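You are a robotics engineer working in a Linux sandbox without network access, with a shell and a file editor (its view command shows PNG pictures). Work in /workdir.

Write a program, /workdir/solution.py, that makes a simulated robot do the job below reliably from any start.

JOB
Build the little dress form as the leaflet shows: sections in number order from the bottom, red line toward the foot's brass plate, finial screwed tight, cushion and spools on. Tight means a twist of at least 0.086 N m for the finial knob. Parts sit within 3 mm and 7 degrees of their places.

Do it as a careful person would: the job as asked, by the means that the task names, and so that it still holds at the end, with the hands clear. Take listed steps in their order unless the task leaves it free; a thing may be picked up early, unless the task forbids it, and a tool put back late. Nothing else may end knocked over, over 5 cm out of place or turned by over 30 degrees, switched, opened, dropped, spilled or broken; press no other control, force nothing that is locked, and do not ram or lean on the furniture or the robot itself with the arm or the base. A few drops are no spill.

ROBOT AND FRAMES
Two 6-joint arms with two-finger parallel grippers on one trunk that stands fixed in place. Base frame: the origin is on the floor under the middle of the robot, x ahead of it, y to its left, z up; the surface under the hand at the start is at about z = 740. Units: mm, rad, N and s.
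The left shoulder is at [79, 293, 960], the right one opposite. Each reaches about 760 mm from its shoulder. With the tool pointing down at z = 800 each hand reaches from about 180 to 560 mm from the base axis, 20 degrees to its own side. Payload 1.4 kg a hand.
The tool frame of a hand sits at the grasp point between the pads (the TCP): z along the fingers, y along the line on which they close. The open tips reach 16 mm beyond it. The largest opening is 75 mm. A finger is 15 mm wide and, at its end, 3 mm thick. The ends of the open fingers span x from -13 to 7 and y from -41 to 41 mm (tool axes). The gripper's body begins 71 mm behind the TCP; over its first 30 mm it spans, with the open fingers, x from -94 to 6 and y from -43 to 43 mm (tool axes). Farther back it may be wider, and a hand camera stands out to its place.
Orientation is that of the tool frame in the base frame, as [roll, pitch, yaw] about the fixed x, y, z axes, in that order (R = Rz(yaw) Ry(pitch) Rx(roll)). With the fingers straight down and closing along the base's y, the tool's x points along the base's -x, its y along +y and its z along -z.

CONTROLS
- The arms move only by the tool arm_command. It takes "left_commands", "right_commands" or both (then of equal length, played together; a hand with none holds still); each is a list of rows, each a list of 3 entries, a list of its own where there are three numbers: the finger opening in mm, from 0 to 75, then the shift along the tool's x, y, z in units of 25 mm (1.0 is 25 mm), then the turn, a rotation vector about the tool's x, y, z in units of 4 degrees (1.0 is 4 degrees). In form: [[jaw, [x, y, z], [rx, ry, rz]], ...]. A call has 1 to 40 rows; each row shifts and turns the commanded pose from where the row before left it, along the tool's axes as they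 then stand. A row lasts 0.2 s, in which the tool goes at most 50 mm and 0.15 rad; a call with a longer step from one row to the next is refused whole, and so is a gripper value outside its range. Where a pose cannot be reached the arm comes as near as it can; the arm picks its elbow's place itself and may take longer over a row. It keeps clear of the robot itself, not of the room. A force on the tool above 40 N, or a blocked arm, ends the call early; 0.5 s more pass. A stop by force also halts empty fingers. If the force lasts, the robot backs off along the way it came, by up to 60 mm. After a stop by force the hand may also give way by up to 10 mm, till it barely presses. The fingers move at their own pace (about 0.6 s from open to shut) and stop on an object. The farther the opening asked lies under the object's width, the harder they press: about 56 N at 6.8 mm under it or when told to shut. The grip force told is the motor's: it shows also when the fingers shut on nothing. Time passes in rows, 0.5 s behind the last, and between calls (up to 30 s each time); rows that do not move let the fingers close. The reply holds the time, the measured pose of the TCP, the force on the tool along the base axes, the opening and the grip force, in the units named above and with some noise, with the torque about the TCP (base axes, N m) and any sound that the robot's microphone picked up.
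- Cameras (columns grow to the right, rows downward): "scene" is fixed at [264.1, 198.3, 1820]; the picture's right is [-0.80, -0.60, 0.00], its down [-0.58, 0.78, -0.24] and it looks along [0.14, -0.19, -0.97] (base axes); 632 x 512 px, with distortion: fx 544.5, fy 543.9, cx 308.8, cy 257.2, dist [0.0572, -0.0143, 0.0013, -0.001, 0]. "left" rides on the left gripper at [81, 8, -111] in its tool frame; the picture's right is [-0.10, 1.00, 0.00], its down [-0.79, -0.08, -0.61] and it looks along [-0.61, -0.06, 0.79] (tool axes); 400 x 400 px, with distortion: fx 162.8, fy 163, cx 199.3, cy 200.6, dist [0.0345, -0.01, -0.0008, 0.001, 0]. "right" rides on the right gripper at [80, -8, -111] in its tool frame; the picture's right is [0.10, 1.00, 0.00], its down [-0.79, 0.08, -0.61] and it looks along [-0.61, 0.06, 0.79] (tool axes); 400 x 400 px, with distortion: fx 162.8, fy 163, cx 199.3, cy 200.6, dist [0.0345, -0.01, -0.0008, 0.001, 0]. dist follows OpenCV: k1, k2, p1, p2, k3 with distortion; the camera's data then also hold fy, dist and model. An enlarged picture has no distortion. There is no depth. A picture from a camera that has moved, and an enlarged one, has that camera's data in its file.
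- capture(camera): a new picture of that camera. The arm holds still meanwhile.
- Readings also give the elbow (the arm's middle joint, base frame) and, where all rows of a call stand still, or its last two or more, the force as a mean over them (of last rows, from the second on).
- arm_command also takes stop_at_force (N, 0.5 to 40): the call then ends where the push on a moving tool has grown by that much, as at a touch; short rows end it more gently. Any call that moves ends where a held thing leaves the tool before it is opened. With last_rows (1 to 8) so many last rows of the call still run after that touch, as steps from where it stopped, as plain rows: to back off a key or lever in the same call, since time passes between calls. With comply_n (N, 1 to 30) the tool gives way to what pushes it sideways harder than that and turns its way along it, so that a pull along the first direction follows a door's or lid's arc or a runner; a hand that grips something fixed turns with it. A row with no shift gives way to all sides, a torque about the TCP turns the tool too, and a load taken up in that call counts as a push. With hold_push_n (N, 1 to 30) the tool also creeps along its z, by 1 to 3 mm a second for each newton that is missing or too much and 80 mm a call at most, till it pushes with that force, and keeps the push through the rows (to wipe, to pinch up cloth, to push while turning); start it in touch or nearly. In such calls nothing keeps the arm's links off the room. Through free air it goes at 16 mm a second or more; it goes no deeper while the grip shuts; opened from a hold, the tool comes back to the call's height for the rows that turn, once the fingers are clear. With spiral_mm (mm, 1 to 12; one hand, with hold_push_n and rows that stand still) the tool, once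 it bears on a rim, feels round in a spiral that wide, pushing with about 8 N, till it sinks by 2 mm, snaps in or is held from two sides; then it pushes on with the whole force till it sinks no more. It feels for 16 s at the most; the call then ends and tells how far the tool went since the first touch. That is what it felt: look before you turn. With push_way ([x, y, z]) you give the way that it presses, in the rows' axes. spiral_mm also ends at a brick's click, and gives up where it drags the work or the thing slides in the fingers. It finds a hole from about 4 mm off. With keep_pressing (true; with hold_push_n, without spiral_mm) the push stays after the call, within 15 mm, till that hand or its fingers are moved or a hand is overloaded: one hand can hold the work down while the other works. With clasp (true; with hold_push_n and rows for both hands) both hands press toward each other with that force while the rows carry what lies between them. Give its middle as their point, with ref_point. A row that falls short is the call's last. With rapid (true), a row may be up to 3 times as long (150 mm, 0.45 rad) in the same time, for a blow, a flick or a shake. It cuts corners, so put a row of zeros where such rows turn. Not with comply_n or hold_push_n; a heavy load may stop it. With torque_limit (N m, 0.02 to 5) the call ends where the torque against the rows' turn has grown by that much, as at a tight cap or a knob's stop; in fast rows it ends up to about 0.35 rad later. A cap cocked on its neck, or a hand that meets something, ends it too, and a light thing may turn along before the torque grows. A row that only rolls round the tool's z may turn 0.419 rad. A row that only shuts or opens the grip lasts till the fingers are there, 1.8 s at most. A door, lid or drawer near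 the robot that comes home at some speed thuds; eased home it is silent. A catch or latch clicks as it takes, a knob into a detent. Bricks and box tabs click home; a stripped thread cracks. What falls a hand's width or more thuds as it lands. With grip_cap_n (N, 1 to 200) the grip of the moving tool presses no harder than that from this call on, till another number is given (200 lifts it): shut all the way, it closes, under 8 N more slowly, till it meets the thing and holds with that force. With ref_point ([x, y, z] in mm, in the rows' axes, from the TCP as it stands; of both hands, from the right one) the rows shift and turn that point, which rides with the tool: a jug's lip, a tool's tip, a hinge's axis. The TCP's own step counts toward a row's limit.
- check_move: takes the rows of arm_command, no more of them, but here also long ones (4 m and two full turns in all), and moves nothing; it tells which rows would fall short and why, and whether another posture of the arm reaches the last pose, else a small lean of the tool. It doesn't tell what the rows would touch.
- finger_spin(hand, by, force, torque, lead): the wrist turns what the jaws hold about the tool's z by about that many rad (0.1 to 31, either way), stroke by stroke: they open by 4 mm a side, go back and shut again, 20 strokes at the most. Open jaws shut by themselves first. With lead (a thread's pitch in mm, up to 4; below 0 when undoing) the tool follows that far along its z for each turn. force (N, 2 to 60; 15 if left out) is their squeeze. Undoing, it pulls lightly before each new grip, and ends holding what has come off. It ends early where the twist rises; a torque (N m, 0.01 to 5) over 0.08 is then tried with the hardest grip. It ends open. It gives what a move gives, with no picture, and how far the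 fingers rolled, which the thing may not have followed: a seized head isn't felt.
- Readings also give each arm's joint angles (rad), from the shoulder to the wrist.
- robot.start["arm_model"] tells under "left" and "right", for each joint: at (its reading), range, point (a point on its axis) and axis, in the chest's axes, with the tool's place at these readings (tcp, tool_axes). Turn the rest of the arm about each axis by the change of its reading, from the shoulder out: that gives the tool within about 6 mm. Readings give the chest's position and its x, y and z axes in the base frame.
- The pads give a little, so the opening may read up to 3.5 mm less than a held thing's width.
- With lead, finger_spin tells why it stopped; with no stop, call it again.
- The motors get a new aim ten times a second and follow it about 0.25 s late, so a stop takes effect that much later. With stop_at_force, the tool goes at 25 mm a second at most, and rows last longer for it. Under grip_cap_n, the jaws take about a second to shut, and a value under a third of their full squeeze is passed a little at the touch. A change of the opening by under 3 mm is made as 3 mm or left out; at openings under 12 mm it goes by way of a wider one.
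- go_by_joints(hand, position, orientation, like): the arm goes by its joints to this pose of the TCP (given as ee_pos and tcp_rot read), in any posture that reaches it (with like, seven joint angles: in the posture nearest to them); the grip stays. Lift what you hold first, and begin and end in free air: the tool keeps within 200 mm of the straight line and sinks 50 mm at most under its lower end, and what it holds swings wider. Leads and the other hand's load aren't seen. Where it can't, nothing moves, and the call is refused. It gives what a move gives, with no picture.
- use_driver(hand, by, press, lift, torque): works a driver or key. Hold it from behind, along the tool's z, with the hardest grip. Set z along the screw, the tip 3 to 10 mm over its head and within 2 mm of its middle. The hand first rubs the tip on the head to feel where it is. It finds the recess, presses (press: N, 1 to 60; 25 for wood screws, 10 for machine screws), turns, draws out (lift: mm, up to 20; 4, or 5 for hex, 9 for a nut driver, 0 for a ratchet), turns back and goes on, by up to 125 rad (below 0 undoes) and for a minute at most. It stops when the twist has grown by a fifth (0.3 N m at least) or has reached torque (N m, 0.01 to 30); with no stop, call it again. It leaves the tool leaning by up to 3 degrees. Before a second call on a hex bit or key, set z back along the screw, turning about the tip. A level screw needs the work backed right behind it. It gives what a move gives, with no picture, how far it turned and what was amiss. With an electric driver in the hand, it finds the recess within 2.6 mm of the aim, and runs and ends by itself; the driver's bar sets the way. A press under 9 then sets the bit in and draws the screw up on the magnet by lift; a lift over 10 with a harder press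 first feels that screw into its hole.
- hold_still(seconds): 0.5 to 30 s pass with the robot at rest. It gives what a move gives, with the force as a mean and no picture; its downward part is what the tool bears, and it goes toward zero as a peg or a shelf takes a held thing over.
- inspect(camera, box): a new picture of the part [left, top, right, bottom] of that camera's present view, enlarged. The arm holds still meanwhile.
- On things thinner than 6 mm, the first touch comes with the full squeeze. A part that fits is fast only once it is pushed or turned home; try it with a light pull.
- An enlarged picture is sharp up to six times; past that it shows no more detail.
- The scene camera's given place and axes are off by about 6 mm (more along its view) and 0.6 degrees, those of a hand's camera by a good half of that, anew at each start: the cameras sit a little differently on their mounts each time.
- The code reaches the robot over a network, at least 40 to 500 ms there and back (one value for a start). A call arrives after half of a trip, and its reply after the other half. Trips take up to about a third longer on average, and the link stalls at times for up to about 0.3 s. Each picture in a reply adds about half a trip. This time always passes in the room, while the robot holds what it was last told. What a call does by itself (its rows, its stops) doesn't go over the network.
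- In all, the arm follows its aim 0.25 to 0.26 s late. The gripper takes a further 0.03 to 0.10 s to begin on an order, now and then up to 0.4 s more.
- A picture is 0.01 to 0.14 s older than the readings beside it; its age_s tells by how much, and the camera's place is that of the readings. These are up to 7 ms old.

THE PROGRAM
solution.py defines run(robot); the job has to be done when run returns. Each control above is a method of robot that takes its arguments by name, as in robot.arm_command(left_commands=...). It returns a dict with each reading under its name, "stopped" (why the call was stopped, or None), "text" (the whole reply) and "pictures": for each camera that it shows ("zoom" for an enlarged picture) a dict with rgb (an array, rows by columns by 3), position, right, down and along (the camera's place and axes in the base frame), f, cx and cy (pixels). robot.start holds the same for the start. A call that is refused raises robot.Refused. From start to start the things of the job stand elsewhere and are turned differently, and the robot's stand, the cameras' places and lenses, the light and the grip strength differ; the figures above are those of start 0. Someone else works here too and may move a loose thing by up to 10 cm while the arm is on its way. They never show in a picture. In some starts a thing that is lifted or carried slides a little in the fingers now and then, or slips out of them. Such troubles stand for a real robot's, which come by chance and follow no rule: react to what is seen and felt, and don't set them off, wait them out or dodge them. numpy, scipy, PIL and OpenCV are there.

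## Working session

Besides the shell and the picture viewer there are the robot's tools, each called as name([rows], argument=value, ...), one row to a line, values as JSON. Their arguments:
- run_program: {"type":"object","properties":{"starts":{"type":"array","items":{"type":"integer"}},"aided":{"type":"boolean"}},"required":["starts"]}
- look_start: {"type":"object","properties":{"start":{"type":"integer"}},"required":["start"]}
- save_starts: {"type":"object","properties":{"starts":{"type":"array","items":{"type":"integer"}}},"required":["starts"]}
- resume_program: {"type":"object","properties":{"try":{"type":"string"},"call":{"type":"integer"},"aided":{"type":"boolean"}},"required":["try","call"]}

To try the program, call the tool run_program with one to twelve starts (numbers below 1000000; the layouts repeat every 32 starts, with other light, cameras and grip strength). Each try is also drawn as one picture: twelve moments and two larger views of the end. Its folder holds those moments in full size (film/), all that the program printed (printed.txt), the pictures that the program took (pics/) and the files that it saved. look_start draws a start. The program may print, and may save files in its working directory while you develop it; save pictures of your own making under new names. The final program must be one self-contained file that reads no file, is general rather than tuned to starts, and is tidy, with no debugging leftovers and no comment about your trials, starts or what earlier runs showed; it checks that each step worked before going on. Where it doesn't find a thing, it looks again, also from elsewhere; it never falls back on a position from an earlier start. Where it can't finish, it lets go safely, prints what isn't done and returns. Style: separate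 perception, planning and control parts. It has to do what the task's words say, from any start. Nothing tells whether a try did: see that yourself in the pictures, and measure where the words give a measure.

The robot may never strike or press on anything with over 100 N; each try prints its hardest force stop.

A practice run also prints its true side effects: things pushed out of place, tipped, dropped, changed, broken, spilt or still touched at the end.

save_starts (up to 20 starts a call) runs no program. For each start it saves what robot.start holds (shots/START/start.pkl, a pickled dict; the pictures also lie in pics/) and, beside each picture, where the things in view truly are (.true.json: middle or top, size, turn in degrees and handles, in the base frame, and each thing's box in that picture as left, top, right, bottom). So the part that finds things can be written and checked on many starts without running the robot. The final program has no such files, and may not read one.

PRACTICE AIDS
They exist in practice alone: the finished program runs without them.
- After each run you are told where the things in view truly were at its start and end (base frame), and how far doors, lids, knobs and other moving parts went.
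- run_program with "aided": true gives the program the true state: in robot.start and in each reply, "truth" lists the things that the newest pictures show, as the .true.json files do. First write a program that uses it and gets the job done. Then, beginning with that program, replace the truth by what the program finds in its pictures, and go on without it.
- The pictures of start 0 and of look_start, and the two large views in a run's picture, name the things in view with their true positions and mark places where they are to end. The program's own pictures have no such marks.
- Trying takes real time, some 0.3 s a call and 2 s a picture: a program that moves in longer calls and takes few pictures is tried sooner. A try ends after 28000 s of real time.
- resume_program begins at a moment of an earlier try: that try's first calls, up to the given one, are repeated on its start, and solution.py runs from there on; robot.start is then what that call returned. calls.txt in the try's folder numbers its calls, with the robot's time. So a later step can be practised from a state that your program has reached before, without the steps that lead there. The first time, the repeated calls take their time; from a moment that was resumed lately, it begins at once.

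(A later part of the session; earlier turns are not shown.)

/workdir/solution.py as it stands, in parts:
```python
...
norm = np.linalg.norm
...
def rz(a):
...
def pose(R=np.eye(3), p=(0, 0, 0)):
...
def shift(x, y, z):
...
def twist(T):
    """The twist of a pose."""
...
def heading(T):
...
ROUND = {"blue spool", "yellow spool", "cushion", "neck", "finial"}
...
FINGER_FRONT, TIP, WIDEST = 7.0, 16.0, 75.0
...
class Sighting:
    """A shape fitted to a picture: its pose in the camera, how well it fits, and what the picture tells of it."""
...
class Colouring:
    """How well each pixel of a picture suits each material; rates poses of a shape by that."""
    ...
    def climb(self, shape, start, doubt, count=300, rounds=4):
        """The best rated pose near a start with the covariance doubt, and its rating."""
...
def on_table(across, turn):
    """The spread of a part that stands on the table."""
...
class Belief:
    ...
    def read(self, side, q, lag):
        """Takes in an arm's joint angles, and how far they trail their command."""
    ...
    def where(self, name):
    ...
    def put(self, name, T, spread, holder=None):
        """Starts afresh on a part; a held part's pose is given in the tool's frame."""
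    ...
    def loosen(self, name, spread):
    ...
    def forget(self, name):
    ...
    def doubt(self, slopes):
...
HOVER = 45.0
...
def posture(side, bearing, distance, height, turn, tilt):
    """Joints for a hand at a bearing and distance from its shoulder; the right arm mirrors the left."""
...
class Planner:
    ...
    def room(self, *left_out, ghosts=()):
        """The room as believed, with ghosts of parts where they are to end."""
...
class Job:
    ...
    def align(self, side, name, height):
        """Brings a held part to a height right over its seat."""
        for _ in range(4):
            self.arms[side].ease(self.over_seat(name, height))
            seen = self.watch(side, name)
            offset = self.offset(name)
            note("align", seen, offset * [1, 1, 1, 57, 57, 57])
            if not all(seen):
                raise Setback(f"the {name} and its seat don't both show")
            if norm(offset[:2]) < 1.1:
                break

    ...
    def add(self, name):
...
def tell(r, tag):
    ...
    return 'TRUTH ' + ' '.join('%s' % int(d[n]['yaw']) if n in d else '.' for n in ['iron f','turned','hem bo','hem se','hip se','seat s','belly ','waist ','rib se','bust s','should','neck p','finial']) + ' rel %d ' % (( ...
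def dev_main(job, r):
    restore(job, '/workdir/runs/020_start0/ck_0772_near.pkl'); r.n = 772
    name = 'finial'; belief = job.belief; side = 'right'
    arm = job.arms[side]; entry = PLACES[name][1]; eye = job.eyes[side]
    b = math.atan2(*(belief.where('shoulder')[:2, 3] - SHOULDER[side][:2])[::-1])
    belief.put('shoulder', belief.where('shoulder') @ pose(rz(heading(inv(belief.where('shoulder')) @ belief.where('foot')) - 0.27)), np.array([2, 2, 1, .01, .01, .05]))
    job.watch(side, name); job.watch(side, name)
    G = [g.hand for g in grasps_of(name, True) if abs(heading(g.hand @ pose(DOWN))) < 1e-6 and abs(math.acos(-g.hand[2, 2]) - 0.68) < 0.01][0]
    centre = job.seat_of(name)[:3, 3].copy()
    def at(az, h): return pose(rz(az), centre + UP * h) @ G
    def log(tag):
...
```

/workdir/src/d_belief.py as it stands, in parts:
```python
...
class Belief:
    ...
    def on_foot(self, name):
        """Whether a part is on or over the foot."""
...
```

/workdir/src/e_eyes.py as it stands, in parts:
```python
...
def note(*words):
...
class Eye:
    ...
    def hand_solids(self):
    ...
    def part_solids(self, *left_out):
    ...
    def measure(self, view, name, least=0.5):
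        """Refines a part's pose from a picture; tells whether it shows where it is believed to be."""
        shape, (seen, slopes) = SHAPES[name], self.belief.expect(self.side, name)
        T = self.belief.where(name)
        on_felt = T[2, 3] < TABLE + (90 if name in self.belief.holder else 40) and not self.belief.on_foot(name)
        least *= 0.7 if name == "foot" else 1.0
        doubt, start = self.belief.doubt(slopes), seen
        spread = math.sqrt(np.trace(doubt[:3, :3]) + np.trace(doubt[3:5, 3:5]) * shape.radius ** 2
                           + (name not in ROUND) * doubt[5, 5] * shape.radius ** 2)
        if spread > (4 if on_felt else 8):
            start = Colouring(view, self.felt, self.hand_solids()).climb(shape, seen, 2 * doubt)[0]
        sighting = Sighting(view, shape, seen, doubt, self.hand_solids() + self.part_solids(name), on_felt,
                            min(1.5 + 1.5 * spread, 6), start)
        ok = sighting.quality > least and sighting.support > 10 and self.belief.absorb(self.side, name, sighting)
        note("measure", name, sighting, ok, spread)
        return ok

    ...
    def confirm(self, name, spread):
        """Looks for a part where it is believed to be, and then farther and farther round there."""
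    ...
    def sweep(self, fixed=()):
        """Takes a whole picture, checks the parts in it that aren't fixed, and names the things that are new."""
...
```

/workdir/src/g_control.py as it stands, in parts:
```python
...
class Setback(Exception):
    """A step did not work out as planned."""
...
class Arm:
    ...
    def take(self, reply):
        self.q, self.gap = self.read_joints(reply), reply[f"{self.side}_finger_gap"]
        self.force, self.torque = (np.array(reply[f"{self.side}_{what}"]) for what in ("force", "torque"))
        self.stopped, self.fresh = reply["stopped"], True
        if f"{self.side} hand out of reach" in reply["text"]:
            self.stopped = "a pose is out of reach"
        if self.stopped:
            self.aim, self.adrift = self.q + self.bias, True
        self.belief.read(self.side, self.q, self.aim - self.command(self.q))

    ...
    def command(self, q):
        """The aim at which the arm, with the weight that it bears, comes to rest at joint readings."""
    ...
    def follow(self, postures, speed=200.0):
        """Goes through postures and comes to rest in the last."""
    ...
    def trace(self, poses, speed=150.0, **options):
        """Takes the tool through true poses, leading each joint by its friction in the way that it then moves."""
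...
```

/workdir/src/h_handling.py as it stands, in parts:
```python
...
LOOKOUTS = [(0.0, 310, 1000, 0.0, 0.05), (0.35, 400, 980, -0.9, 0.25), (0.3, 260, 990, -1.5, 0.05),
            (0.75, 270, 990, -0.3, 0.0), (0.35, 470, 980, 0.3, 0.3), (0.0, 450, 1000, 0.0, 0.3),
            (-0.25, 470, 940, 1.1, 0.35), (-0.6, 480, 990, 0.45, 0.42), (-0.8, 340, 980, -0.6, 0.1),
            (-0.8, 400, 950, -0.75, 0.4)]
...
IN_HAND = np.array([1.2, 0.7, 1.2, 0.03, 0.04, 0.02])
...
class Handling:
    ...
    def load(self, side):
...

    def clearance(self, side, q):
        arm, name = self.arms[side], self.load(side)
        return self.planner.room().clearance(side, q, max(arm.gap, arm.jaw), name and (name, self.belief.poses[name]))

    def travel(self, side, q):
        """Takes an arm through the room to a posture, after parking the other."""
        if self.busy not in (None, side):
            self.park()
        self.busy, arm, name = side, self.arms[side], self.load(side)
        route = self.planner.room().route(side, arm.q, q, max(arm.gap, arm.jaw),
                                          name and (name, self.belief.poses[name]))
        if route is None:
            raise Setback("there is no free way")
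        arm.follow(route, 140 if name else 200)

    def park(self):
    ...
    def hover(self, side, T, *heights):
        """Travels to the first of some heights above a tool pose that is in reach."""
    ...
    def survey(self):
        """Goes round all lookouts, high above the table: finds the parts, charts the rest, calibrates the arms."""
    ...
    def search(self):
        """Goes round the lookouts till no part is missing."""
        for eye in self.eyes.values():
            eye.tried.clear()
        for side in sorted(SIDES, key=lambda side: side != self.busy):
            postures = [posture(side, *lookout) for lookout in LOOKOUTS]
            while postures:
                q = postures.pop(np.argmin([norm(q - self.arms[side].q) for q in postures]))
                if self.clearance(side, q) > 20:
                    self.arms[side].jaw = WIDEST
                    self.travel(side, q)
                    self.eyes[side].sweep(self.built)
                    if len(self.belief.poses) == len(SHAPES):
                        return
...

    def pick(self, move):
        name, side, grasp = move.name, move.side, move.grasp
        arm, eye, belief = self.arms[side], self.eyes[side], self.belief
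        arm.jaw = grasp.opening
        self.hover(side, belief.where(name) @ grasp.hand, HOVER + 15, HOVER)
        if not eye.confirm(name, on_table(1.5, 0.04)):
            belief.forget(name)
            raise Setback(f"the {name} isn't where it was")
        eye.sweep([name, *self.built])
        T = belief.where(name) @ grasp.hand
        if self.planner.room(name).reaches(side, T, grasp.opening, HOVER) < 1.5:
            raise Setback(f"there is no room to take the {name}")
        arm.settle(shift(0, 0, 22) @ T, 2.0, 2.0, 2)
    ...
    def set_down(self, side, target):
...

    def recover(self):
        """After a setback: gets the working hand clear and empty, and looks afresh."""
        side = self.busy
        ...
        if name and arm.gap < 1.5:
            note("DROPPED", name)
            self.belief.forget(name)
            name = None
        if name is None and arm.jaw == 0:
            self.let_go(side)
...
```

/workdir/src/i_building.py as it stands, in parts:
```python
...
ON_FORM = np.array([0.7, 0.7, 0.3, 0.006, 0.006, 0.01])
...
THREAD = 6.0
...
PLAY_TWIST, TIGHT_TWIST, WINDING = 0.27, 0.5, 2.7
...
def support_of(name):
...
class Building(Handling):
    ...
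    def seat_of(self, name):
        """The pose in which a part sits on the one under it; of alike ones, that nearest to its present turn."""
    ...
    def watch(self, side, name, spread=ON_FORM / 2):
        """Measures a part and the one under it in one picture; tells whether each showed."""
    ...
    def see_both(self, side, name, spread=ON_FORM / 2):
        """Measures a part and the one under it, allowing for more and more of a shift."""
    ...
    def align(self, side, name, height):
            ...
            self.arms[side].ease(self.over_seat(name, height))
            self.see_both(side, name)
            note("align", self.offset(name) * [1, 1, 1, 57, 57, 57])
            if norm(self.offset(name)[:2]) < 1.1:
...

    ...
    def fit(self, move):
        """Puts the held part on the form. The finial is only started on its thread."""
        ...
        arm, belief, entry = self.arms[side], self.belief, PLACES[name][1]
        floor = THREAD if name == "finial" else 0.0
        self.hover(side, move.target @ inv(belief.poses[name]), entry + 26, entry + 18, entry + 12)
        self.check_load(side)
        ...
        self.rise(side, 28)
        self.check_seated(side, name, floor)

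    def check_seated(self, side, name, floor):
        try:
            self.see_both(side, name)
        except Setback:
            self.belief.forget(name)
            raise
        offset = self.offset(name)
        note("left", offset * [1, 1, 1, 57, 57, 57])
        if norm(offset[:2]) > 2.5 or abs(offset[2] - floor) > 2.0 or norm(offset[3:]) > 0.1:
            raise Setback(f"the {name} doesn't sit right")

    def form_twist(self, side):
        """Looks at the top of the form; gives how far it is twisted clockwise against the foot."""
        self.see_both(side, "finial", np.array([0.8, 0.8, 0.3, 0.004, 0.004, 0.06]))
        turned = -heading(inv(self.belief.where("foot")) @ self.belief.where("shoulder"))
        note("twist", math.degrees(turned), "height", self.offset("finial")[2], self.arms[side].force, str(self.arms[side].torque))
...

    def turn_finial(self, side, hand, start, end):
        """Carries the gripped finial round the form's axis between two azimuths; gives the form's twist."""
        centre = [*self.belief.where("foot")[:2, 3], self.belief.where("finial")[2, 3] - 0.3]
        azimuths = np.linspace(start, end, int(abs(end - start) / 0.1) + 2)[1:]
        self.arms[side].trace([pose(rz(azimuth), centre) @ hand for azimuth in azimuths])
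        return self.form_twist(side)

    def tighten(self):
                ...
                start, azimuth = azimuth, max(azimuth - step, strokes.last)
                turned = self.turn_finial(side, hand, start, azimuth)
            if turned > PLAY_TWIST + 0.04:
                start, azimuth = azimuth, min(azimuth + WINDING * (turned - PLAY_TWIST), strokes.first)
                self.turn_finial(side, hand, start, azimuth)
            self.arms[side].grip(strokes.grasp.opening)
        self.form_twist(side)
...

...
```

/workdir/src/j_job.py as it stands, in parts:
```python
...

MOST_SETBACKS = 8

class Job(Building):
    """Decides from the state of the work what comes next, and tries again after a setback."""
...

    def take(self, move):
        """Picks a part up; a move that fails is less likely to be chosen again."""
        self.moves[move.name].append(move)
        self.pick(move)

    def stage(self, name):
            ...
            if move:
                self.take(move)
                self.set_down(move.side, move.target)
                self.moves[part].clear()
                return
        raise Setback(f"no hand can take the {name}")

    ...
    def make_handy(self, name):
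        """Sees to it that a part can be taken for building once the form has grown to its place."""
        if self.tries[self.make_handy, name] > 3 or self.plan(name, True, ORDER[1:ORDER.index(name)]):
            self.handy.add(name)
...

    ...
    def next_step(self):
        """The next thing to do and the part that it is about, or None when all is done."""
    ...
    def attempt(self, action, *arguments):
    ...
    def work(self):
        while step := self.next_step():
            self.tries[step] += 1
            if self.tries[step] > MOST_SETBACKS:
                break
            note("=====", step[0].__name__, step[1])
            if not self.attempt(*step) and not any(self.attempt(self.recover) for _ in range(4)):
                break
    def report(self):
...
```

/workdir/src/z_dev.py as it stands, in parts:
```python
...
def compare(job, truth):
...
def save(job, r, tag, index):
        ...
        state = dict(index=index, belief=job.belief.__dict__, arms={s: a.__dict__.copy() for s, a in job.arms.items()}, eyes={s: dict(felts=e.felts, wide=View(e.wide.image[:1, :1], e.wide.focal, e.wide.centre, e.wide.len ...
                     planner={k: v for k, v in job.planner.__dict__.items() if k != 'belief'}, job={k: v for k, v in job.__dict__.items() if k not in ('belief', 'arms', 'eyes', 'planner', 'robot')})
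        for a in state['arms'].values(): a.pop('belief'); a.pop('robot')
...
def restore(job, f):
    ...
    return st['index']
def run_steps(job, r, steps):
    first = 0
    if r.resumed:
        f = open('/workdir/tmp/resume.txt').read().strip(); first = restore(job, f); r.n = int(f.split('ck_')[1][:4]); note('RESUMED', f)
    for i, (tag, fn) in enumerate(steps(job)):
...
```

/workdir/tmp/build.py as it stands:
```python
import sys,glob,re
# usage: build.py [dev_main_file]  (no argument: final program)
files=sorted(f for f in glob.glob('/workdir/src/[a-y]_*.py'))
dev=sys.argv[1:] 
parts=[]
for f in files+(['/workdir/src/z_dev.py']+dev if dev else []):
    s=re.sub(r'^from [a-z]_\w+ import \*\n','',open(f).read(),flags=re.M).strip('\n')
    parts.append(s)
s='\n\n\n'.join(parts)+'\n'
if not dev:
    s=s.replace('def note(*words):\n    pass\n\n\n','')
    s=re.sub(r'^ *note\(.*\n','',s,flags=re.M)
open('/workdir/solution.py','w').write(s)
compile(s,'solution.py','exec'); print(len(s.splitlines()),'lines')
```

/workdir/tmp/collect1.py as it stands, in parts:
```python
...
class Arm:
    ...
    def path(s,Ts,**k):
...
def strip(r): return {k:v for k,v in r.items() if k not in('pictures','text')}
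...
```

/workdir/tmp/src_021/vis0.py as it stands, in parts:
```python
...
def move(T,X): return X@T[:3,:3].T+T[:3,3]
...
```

```bash
cd /workdir; cat > tmp/ed.py <<'E'
def sub(p, old, new, count=1):
    p='/workdir/src/'+p; s=open(p).read()
    assert s.count(old)>=1, ('not found', p, old)
    assert count!=1 or s.count(old)==1, ('ambiguous', p, old, s.count(old))
    open(p,'w').write(s.replace(old,new))
E
python3 - <<'E'
import sys; sys.path.insert(0,'/workdir/tmp')
from ed import sub
sub('g_control.py','self.aim, self.adrift = self.q + self.bias, True','self.aim, self.adrift = self.command(self.q), True')
sub('e_eyes.py','''        doubt, start = self.belief.doubt(slopes), seen
        spread = math.sqrt(np.trace(doubt[:3, :3]) + np.trace(doubt[3:5, 3:5]) * shape.radius ** 2
                           + (name not in ROUND) * doubt[5, 5] * shape.radius ** 2)
        if spread > (4 if on_felt else 8):
            start = Colouring(view, self.felt, self.hand_solids()).climb(shape, seen, 2 * doubt)[0]
        sighting = Sighting(view, shape, seen, doubt, self.hand_solids() + self.part_solids(name), on_felt,
                            min(1.5 + 1.5 * spread, 6), start)
''','''        doubt, starts = self.belief.doubt(slopes), [seen]
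        turn = (name not in ROUND) * math.sqrt(doubt[5, 5])
        spread = math.sqrt(np.trace(doubt[:3, :3]) + (np.trace(doubt[3:5, 3:5]) + turn ** 2) * shape.radius ** 2)
        if spread > (4 if on_felt else 8):
            starts.append(Colouring(view, self.felt, self.hand_solids()).climb(shape, seen, 2 * doubt)[0])
        if turn > 0.05 and not on_felt:
            starts += [seen @ pose(rz(sign * 1.5 * turn)) for sign in (1, -1)]
        others, slack = self.hand_solids() + self.part_solids(name), min(1.5 + 1.5 * spread, 6)
        sighting = max((Sighting(view, shape, seen, doubt, others, on_felt, slack, start) for start in starts),
                       key=lambda sighting: sighting.quality)
''')
sub('h_handling.py','''    def clearance(self, side, q):
        arm, name = self.arms[side], self.load(side)
        return self.planner.room().clearance(side, q, max(arm.gap, arm.jaw), name and (name, self.belief.poses[name]))

    def travel(self, side, q):
        """Takes an arm through the room to a posture, after parking the other."""
        if self.busy not in (None, side):
            self.park()
        self.busy, arm, name = side, self.arms[side], self.load(side)
        route = self.planner.room().route(side, arm.q, q, max(arm.gap, arm.jaw),
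                                          name and (name, self.belief.poses[name]))
        if route is None:
            raise Setback("there is no free way")
        arm.follow(route, 140 if name else 200)
''','''    def bulk(self, side):
        """The opening of a hand, and its load with the pose in it."""
        arm, name = self.arms[side], self.load(side)
        return max(arm.gap, arm.jaw), name and (name, self.belief.poses[name])

    def clearance(self, side, q):
        return self.planner.room().clearance(side, q, *self.bulk(side))

    def route(self, side, q):
        return self.planner.room().route(side, self.arms[side].q, q, *self.bulk(side))

    def travel(self, side, q):
        """Takes an arm through the room to a posture, after parking the other."""
        if self.busy not in (None, side):
            self.park()
        self.busy, route = side, self.route(side, q)
        if route is None:
            raise Setback("there is no free way")
        self.arms[side].follow(route, 140 if self.load(side) else 200)
''')
sub('h_handling.py','''            postures = [posture(side, *lookout) for lookout in LOOKOUTS]
''','''            postures, self.arms[side].jaw = [posture(side, *lookout) for lookout in LOOKOUTS], WIDEST
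''')
sub('h_handling.py','''                if self.clearance(side, q) > 20:
                    self.arms[side].jaw = WIDEST
''','''                if self.clearance(side, q) > 20 and self.route(side, q):
''')
sub('h_handling.py','''    def pick(self, move):
        name, side, grasp = move.name, move.side, move.grasp
        arm, eye, belief = self.arms[side], self.eyes[side], self.belief
        arm.jaw = grasp.opening
        self.hover(side, belief.where(name) @ grasp.hand, HOVER + 15, HOVER)
        if not eye.confirm(name, on_table(1.5, 0.04)):
            belief.forget(name)
            raise Setback(f"the {name} isn't where it was")
        eye.sweep([name, *self.built])
        T = belief.where(name) @ grasp.hand
''','''    def approach(self, move):
        """Brings the open hand over a part and makes sure of it and of its neighbours."""
        name, side = move.name, move.side
        self.arms[side].jaw = move.grasp.opening
        self.hover(side, self.belief.where(name) @ move.grasp.hand, HOVER + 15, HOVER, 25)
        if not self.eyes[side].confirm(name, IN_HAND if self.belief.on_foot(name) else on_table(1.5, 0.04)):
            self.belief.forget(name)
            raise Setback(f"the {name} isn't where it was")
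        self.eyes[side].sweep([name, *self.built])

    def pick(self, move):
        name, side, grasp = move.name, move.side, move.grasp
        arm, eye, belief = self.arms[side], self.eyes[side], self.belief
        T = belief.where(name) @ grasp.hand
''')
sub('h_handling.py','''            note("DROPPED", name)
            self.belief.forget(name)
            name = None
''','''            note("DROPPED", name)
            self.lose(name)
            name = None
''')
sub('h_handling.py','''    def recover(self):
''','''    def lose(self, name):
        self.belief.forget(name)

    def recover(self):
''')
sub('i_building.py','''            self.see_both(side, name)
            note("seated"''','''            self.watch(side, name)
            note("seated"''')
sub('i_building.py','''        floor = THREAD if name == "finial" else 0.0
''','''        floor = THREAD * (name == "finial")
''')
sub('i_building.py','''        self.check_seated(side, name, floor)

    def check_seated(self, side, name, floor):
        try:
            self.see_both(side, name)
        except Setback:
            self.belief.forget(name)
            raise
        offset = self.offset(name)
        note("left", offset * [1, 1, 1, 57, 57, 57])
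        if norm(offset[:2]) > 2.5 or abs(offset[2] - floor) > 2.0 or norm(offset[3:]) > 0.1:
            raise Setback(f"the {name} doesn't sit right")

    def form_twist(self, side):
        """Looks at the top of the form; gives how far it is twisted clockwise against the foot."""
        self.see_both(side, "finial", np.array([0.8, 0.8, 0.3, 0.004, 0.004, 0.06]))
''','''        if not self.seated(side, name):
            raise Setback(f"the {name} doesn't sit right")

    def seated(self, side, name):
        self.see_both(side, name)
        offset = self.offset(name) - [0, 0, THREAD * (name == "finial"), 0, 0, 0]
        note("left", offset * [1, 1, 1, 57, 57, 57])
        return norm(offset[:2]) < 2.5 and abs(offset[2]) < 2.0 and norm(offset[3:]) < 0.1

    def lose(self, name):
        """A part that slips out right over its seat may well have dropped onto it."""
        if self.built and support_of(name) in self.built and norm(self.offset(name)[:2]) < 6:
            self.belief.put(name, self.seat_of(name) @ shift(0, 0, 2), IN_HAND * 2)
        else:
            self.belief.forget(name)

    def form_twist(self, side):
        """Looks at the top of the form; gives how far it is twisted clockwise against the foot."""
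        self.belief.loosen("finial", ON_FORM)
        self.see_both(side, "finial", np.array([0.8, 0.8, 0.3, 0.004, 0.004, 0.08]))
''')
sub('i_building.py','''    def turn_finial(self, side, hand, start, end):
        """Carries the gripped finial round the form's axis between two azimuths; gives the form's twist."""
''','''    def turn_finial(self, side, hand, start, end, share):
        """Carries the gripped finial round the form's axis between two azimuths; gives the form's twist.

        The top of the form is expected to turn along by a share of that.
        """
''')
sub('i_building.py','''        self.arms[side].trace([pose(rz(azimuth), centre) @ hand for azimuth in azimuths])
''','''        self.arms[side].trace([pose(rz(azimuth), centre) @ hand for azimuth in azimuths], torque_limit=0.3)
        self.belief.poses["shoulder"] = self.belief.poses["shoulder"] @ pose(rz(share * (end - start)))
''')
sub('i_building.py','''                turned = self.turn_finial(side, hand, start, azimuth)
            if turned > PLAY_TWIST + 0.04:
                start, azimuth = azimuth, min(azimuth + WINDING * (turned - PLAY_TWIST), strokes.first)
                self.turn_finial(side, hand, start, azimuth)
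''','''                turned = self.turn_finial(side, hand, start, azimuth, (turned > PLAY_TWIST + 0.04) / WINDING)
            if turned > PLAY_TWIST + 0.04:
                start, azimuth = azimuth, min(azimuth + WINDING * (turned - PLAY_TWIST), strokes.first)
                self.turn_finial(side, hand, start, azimuth, 1 / WINDING)
''')
sub('i_building.py','''                turned = self.turn_finial(side, hand, start, azimuth)
        self.arms''','''                turned = self.turn_finial(side, hand, start, azimuth, 0.85)
        self.arms''')
sub('j_job.py','''    def take(self, move):
        """Picks a part up; a move that fails is less likely to be chosen again."""
        self.moves[move.name].append(move)
        self.pick(move)
''','''    def begin(self, move):
        """Should the move fail, its grasp is less likely to be chosen again."""
        self.moves[move.name].append(move)
        self.approach(move)

    def shift_part(self, move):
        self.begin(move)
        self.pick(move)
        self.set_down(move.side, move.target)
        self.moves[move.name].clear()
''')
sub('j_job.py','''                self.take(move)
                self.set_down(move.side, move.target)
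                self.moves[part].clear()
                return
''','''                return self.shift_part(move)
''')
sub('j_job.py','''        self.take(move)
        self.set_down(move.side, move.target)
        self.moves[name].clear()
        if math.sin(heading(move.target)) < 0 or self.tries[self.place_foot, name] > 1:''','''        self.shift_part(move)
        if math.sin(heading(move.target)) < 0 or self.tries["place_foot", name] > 1:''')
sub('j_job.py','self.tries[self.make_handy, name]','self.tries["make_handy", name]')
sub('j_job.py','''        self.take(move)
        self.fit(move)
''','''        self.begin(move)
        if not (self.belief.on_foot(name) and self.seated(move.side, name)):
            self.pick(move)
            self.fit(move)
''')
sub('j_job.py','''            self.tries[step] += 1
            if self.tries[step] > MOST_SETBACKS:
                break
            note("=====", step[0].__name__, step[1])
''','''            key = step[0].__name__, step[1]
            self.tries[key] += 1
            note("=====", *key)
            if self.tries[key] > MOST_TRIES:
                break
''')
sub('j_job.py','MOST_SETBACKS = 8','MOST_TRIES = 8')
s=open('/workdir/src/z_dev.py').read()
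s=s[:s.index('def run_steps')]+'''def tell(r):
    d = {t['name'][:6]: t for t in getattr(r, 'last_truth', [])}
    s = 'TRUTH ' + ' '.join('%s' % int(d[n]['yaw']) if n in d else '.' for n in ['iron f','turned','hem bo','hem se','hip se','seat s','belly ','waist ','rib se','bust s','should','neck p','finial'])
    if 'finial' in d and 'should' in d: s += ' rel %d ' % ((d['finial']['yaw'] - d['should']['yaw'] + 180) % 360 - 180)
    return s + [[int(v) for v in d[n]['centre']] for n in ('iron f', 'should', 'finial') if n in d].__repr__()
def run_all(job, r):
    def checkpointed():
        step = Job.next_step(job)
        if step and (step[0].__name__ != 'make_handy' or not job.handy):
            del job.next_step, job.form_twist
            save(job, r, step[0].__name__ + '_' + step[1], 0)
            job.next_step, job.form_twist = checkpointed, twisted
        return step
    def twisted(side):
        t = Job.form_twist(job, side)
        if r.truth: note(tell(r))
        return t
    if r.resumed:
        f = open('/workdir/tmp/resume.txt').read().strip(); restore(job, f); r.n = int(f.split('ck_')[1][:4]); note('RESUMED', f); job.tries.clear()
    else:
        job.survey()
        if r.truth: compare(job, list(r.truth.values()))
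    job.next_step, job.form_twist = checkpointed, twisted
    job.work(); job.attempt(job.park); job.report(); note('END', job.built[-1:], job.tight, job.straight)
'''
open('/workdir/src/z_dev.py','w').write(s)
open('/workdir/tmp/main_all.py','w').write('def dev_main(job, r):\n    run_all(job, r)\n')
E
python3 tmp/build.py tmp/main_all.py; python3 -m pyflakes solution.py 2>&1 | head; ls runs/017_start0/*.pkl
```

```text
2234 lines
python3.13: No module named pyflakes
runs/017_start0/ck_0564_shoulder.pkl
runs/017_start0/ck_0590_neck.pkl
runs/017_start0/log.pkl
runs/017_start0/log_marks.pkl
```

```bash
cd /workdir; cat > tmp/lint.py <<'E'
import ast,builtins,sys,symtable,re
src=open('/workdir/solution.py').read(); tree=ast.parse(src)
top=symtable.symtable(src,'s','exec'); names={s.get_name() for s in top.get_symbols() if s.is_assigned() or s.is_imported() or s.is_namespace()}|set(dir(builtins))
used=set()
def walk(t):
    for s in t.get_symbols():
        if s.is_referenced() and (s.is_global() or t is top):
            used.add(s.get_name())
            if s.get_name() not in names: print('undefined',s.get_name(),'in',t.get_name())
        if t is not top and t.get_type()=='function' and s.is_local() and not s.is_referenced() and not s.get_name().startswith(('_','.')) and not any(s.get_name() in [x.get_name() for x in c.get_symbols()] for c in t.get_children()) and s.get_name()!='self': print('unused local',s.get_name(),'in',t.get_name())
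    for c in t.get_children(): walk(c)
walk(top)
print('unused globals',sorted(n for n in names-used-set(dir(builtins))))
defs={n.name for n in ast.walk(tree) if isinstance(n,ast.FunctionDef)}; stores={n.attr for n in ast.walk(tree) if isinstance(n,ast.Attribute) and isinstance(n.ctx,ast.Store)}
loads={n.attr for n in ast.walk(tree) if isinstance(n,ast.Attribute) and isinstance(n.ctx,ast.Load)}
print('self attrs undefined',sorted({n.attr for n in ast.walk(tree) if isinstance(n,ast.Attribute) and ast.unparse(n.value).split('[')[0] in('self','arm','eye','belief','job','self.belief','self.planner','self.arms','self.eyes') and isinstance(n.ctx,ast.Load)}-defs-stores))
print('never used',sorted((defs|stores)-loads-used))
print('long lines',[i+1 for i,l in enumerate(src.splitlines()) if len(l)>120][:30])
E
python3 tmp/lint.py; echo /workdir/runs/017_start0/ck_0590_neck.pkl > tmp/resume.txt
```

```text
unused local z in loft
unused local first in paint
unused local face in paint
unused local z in with_mark
unused local front in with_mark
unused local outline in add_finger
unused local gap in finger_shapes
unused local through in cast
unused local words in note
unused local T in hand_solids
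unused local left_out in part_solids
unused local T in part_solids
unused local base in candidates
unused local camera in identify
unused local vias in route
unused local left_out in room
unused local side in paced
unused local marks in paced
unused local T in circle
unused local robot in __init__
unused local view in watch
unused local hand in turn_finial
unused local centre in turn_finial
unused local name in find
unused local name in fasten
unused local name in finish
unused local d in compare
unused local y in compare
unused globals ['glob', 'lean', 'outline', 'run', 'section_shape']
self attrs undefined ['__dict__', 'items', 'values']
never used ['__getattr__', 'call', 'checkpointed', 'last_truth', 'lean', 'plate', 'rays', 'run', 'scatter', 'section_shape', 'share', 'twisted']
long lines [288, 844, 1019, 1090, 1130, 1154, 1271, 1668, 1875, 2116, 2139, 2146, 2153, 2156, 2162, 2174, 2175, 2177, 2179, 2195, 2196, 2204, 2209, 2225]
```

resume_program(try="017_start0", call=590, aided=true)

```text
start 0: the program ran to its end; ended at 1327 s after 28 calls; force stops 0; side effects: none; picture: runs/022_start0/film.png
truly, at the start (base frame, mm): iron foot middle [544.0, 72.0, 763.0], turned -90.0 degrees; pin cushion ring middle [523.0, 288.0, 750.0], turned -89.0 degrees; turned pole middle [451.0, 446.0, 786.0], turned 109.0 degrees; hem board middle [398.0, 20.0, 753.0], turned -178.0 degrees; hem section middle [514.0, -302.0, 754.0], turned -16.0 degrees; hip section middle [393.0, 153.0, 754.0], turned -154.0 degrees; seat section middle [400.0, -126.0, 755.0], turned -91.0 degrees; belly section middle [528.0, 429.0, 754.0], turned 45.0 degrees; waist section middle [370.0, -339.0, 754.0], turned 126.0 degrees; rib section middle [411.0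, 285.0, 754.0], turned -62.0 degrees; bust section middle [666.0, -321.0, 754.0], turned 105.0 degrees; shoulder section middle [494.0, -173.0, 763.0], turned 70.0 degrees; neck piece middle [331.0, -183.0, 749.0], turned -70.0 degrees; short thread spool middle [404.0, -207.0, 756.0], turned -54.0 degrees; short thread spool middle [632.0, -236.0, 756.0], turned -86.0 degrees; finial knob middle [635.0, -25.0, 754.0], turned -107.0 degrees
truly, at the end (base frame, mm): iron foot middle [357.0, -17.0, 763.0], turned -90.0 degrees; pin cushion ring middle [358.0, -18.0, 762.0], turned -167.0 degrees; hem board middle [358.0, -17.0, 847.0], turned -94.0 degrees; hem section middle [359.0, -17.0, 866.0], turned -94.0 degrees; hip section middle [360.0, -17.0, 887.0], turned -94.0 degrees; seat section middle [359.0, -18.0, 908.0], turned -95.0 degrees; belly section middle [358.0, -17.0, 929.0], turned -96.0 degrees; waist section middle [356.0, -17.0, 950.0], turned -98.0 degrees; rib section middle [353.0, -17.0, 971.0], turned -99.0 degrees; bust section middle [353.0, -17.0, 992.0], turned -100.0 degrees; shoulder section middle [357.0, -18.0, 1022.0], turned -101.0 degrees; neck piece middle [357.0, -19.0, 1028.0], turned -110.0 degrees; short thread spool middle [358.0, 45.0, 768.0], turned 10.0 degrees; finial knob middle [358.0, -18.0, 1057.0], turned -117.0 degrees; pearl middle [438.0, 547.0, 750.0], turned -90.0 degrees; short diamond point middle [448.0, 660.0, 788.0], turned -90.0 degrees
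_pickle.PicklingError: Can't pickle <class '<run_path>.Move'>: import of module '<run_path>' failed
```

```bash
cd /workdir; sed -i "s/if k not in ('belief', 'arms', 'eyes', 'planner', 'robot')})/if k not in ('belief', 'arms', 'eyes', 'planner', 'robot', 'moves')})/" src/z_dev.py; python3 tmp/build.py tmp/main_all.py; grep -v "measure" runs/022_start0/log.txt | cut -c1-200 | head -60
```

```text
2234 lines
[c590 p0 t1265] RESUMED /workdir/runs/017_start0/ck_0590_neck.pkl 
[c590 p0 t1265] ===== make_handy finial 
[c590 p0 t1265] plan finial True right 3.62 0.76 
[c590 p0 t1265] ===== add finial 
[c590 p0 t1265] plan finial True right 3.62 0.76 
[c594 p2 t1277] settle [0.6 0.2 2.3] 
[c595 p2 t1281] settle [-0.5  0.1 -0.1] 
[c597 p3 t1282] at [-0.2  0.6 -6.4] 
[c598 p3 t1287] settle [ 0.4 -0.1 -2.6] 
[c599 p3 t1291] settle [-1.9  0.9 -2.3] 
[c600 p3 t1294] gripped finial gap 26.80 width 28.00 force [ 0.  -0.4  0.4] moved [-1.1 -0.8 -2.2] 
[c602 p4 t1296] lifted finial gap 26.80 force [ 2.1  0.4 -1.3] slid [ 0.4  0.4  0.4 -0.6  0.6  0. ] 
[c607 p7 t1307] align [ 0.3  2.  13.8  0.1  0.2 -0. ] 
[c609 p8 t1312] align [-0.2  0.2 13.3  0.   0.1 -0. ] 
[c610 p8 t1314] down 3.80 [-0.8  1.3  7.9] force [0.8 0.4 1.4] 
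[c610 p8 t1314] CIRCLE 3.00 
[c611 p8 t1318] down 3.41 [-0.   1.2  5.9] force [0.8 0.2 1.2] 
[c613 p9 t1322] seated [ 0.7  1.5  5.7 -0.2  0.1 -0. ] 
[c618 p12 t1326] left [-0.3 -0.1 -0.   0.1 -0.1 -0. ] 
[c618 p12 t1326] CRASH Traceback (most recent call last):
  File "solution.py", line 2182, in run
    dev_main(job, r)
    ~~~~~~~~^^^^^^^^
  File "solution.py", line 2234, in dev_main
    run_all(job, r)
    ~~~~~~~^^^^^^^^
  File "solution.py", line 2230, in run_all
    job.work(); job.attempt(job.park); job.report(); note('END', job.built[-1:], job.tight, job.straight)
    ~~~~~~~~^^
  File "solution.py", line 2087, in work
    while step := self.next_step():
                  ~~~~~~~~~~~~~~^^
  File "solution.py", line 2217, in checkpointed
    save(job, r, step[0].__name__ + '_' + step[1], 0)
    ~~~~^^^^^^^^^^^^^^^^^^^^^^^^^^^^^^^^^^^^^^^^^^^^^
  File "solution.py", line 2198, in save
    pickle.dump(state, open('ck_%04d_%s.pkl' % (r.n, tag.replace(' ', '')), 'wb'))
    ~~~~~~~~~~~^^^^^^^^^^^^^^^^^^^^^^^^^^^^^^^^^^^^^^^^^^^^^^^^^^^^^^^^^^^^^^^^^^^
_pickle.PicklingError: Can't pickle <class '<run_path>.Move'>: import of module '<run_path>' failed
 
[c618 p12 t1326] cpu 2.22 
```

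resume_program(try="017_start0", call=590, aided=true)

```text
start 0: the program ran to its end; ended at 1770 s after 297 calls; force stops 0; side effects: none; picture: runs/023_start0/film.png
truly, at the start (base frame, mm): iron foot middle [544.0, 72.0, 763.0], turned -90.0 degrees; pin cushion ring middle [523.0, 288.0, 750.0], turned -89.0 degrees; turned pole middle [451.0, 446.0, 786.0], turned 109.0 degrees; hem board middle [398.0, 20.0, 753.0], turned -178.0 degrees; hem section middle [514.0, -302.0, 754.0], turned -16.0 degrees; hip section middle [393.0, 153.0, 754.0], turned -154.0 degrees; seat section middle [400.0, -126.0, 755.0], turned -91.0 degrees; belly section middle [528.0, 429.0, 754.0], turned 45.0 degrees; waist section middle [370.0, -339.0, 754.0], turned 126.0 degrees; rib section middle [411.0, 285.0, 754.0], turned -62.0 degrees; bust section middle [666.0, -321.0, 754.0], turned 105.0 degrees; shoulder section middle [494.0, -173.0, 763.0], turned 70.0 degrees; neck piece middle [331.0, -183.0, 749.0], turned -70.0 degrees; short thread spool middle [404.0, -207.0, 756.0], turned -54.0 degrees; short thread spool middle [632.0, -236.0, 756.0], turned -86.0 degrees; finial knob middle [635.0, -25.0, 754.0], turned -107.0 degrees
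truly, at the end (base frame, mm): iron foot middle [357.0, -17.0, 763.0], turned -90.0 degrees; pin cushion ring middle [358.0, -18.0, 762.0], turned -167.0 degrees; turned pole middle [357.0, -17.0, 800.0], turned 0.0 degrees; hem board middle [359.0, -17.0, 847.0], turned -91.0 degrees; hem section middle [359.0, -17.0, 866.0], turned -91.0 degrees; hip section middle [360.0, -16.0, 887.0], turned -92.0 degrees; seat section middle [359.0, -16.0, 908.0], turned -92.0 degrees; belly section middle [358.0, -16.0, 929.0], turned -92.0 degrees; waist section middle [357.0, -16.0, 950.0], turned -91.0 degrees; rib section middle [353.0, -15.0, 971.0], turned -91.0 degrees; bust section middle [354.0, -16.0, 992.0], turned -90.0 degrees; shoulder section middle [357.0, -16.0, 1022.0], turned -90.0 degrees; neck piece middle [358.0, -16.0, 1028.0], turned -99.0 degrees; short thread spool middle [358.0, 45.0, 768.0], turned 10.0 degrees; finial knob middle [358.0, -16.0, 1051.0], turned -72.0 degrees; pearl middle [438.0, 547.0, 750.0], turned -90.0 degrees
The dress form is built and its finial is tight.
```

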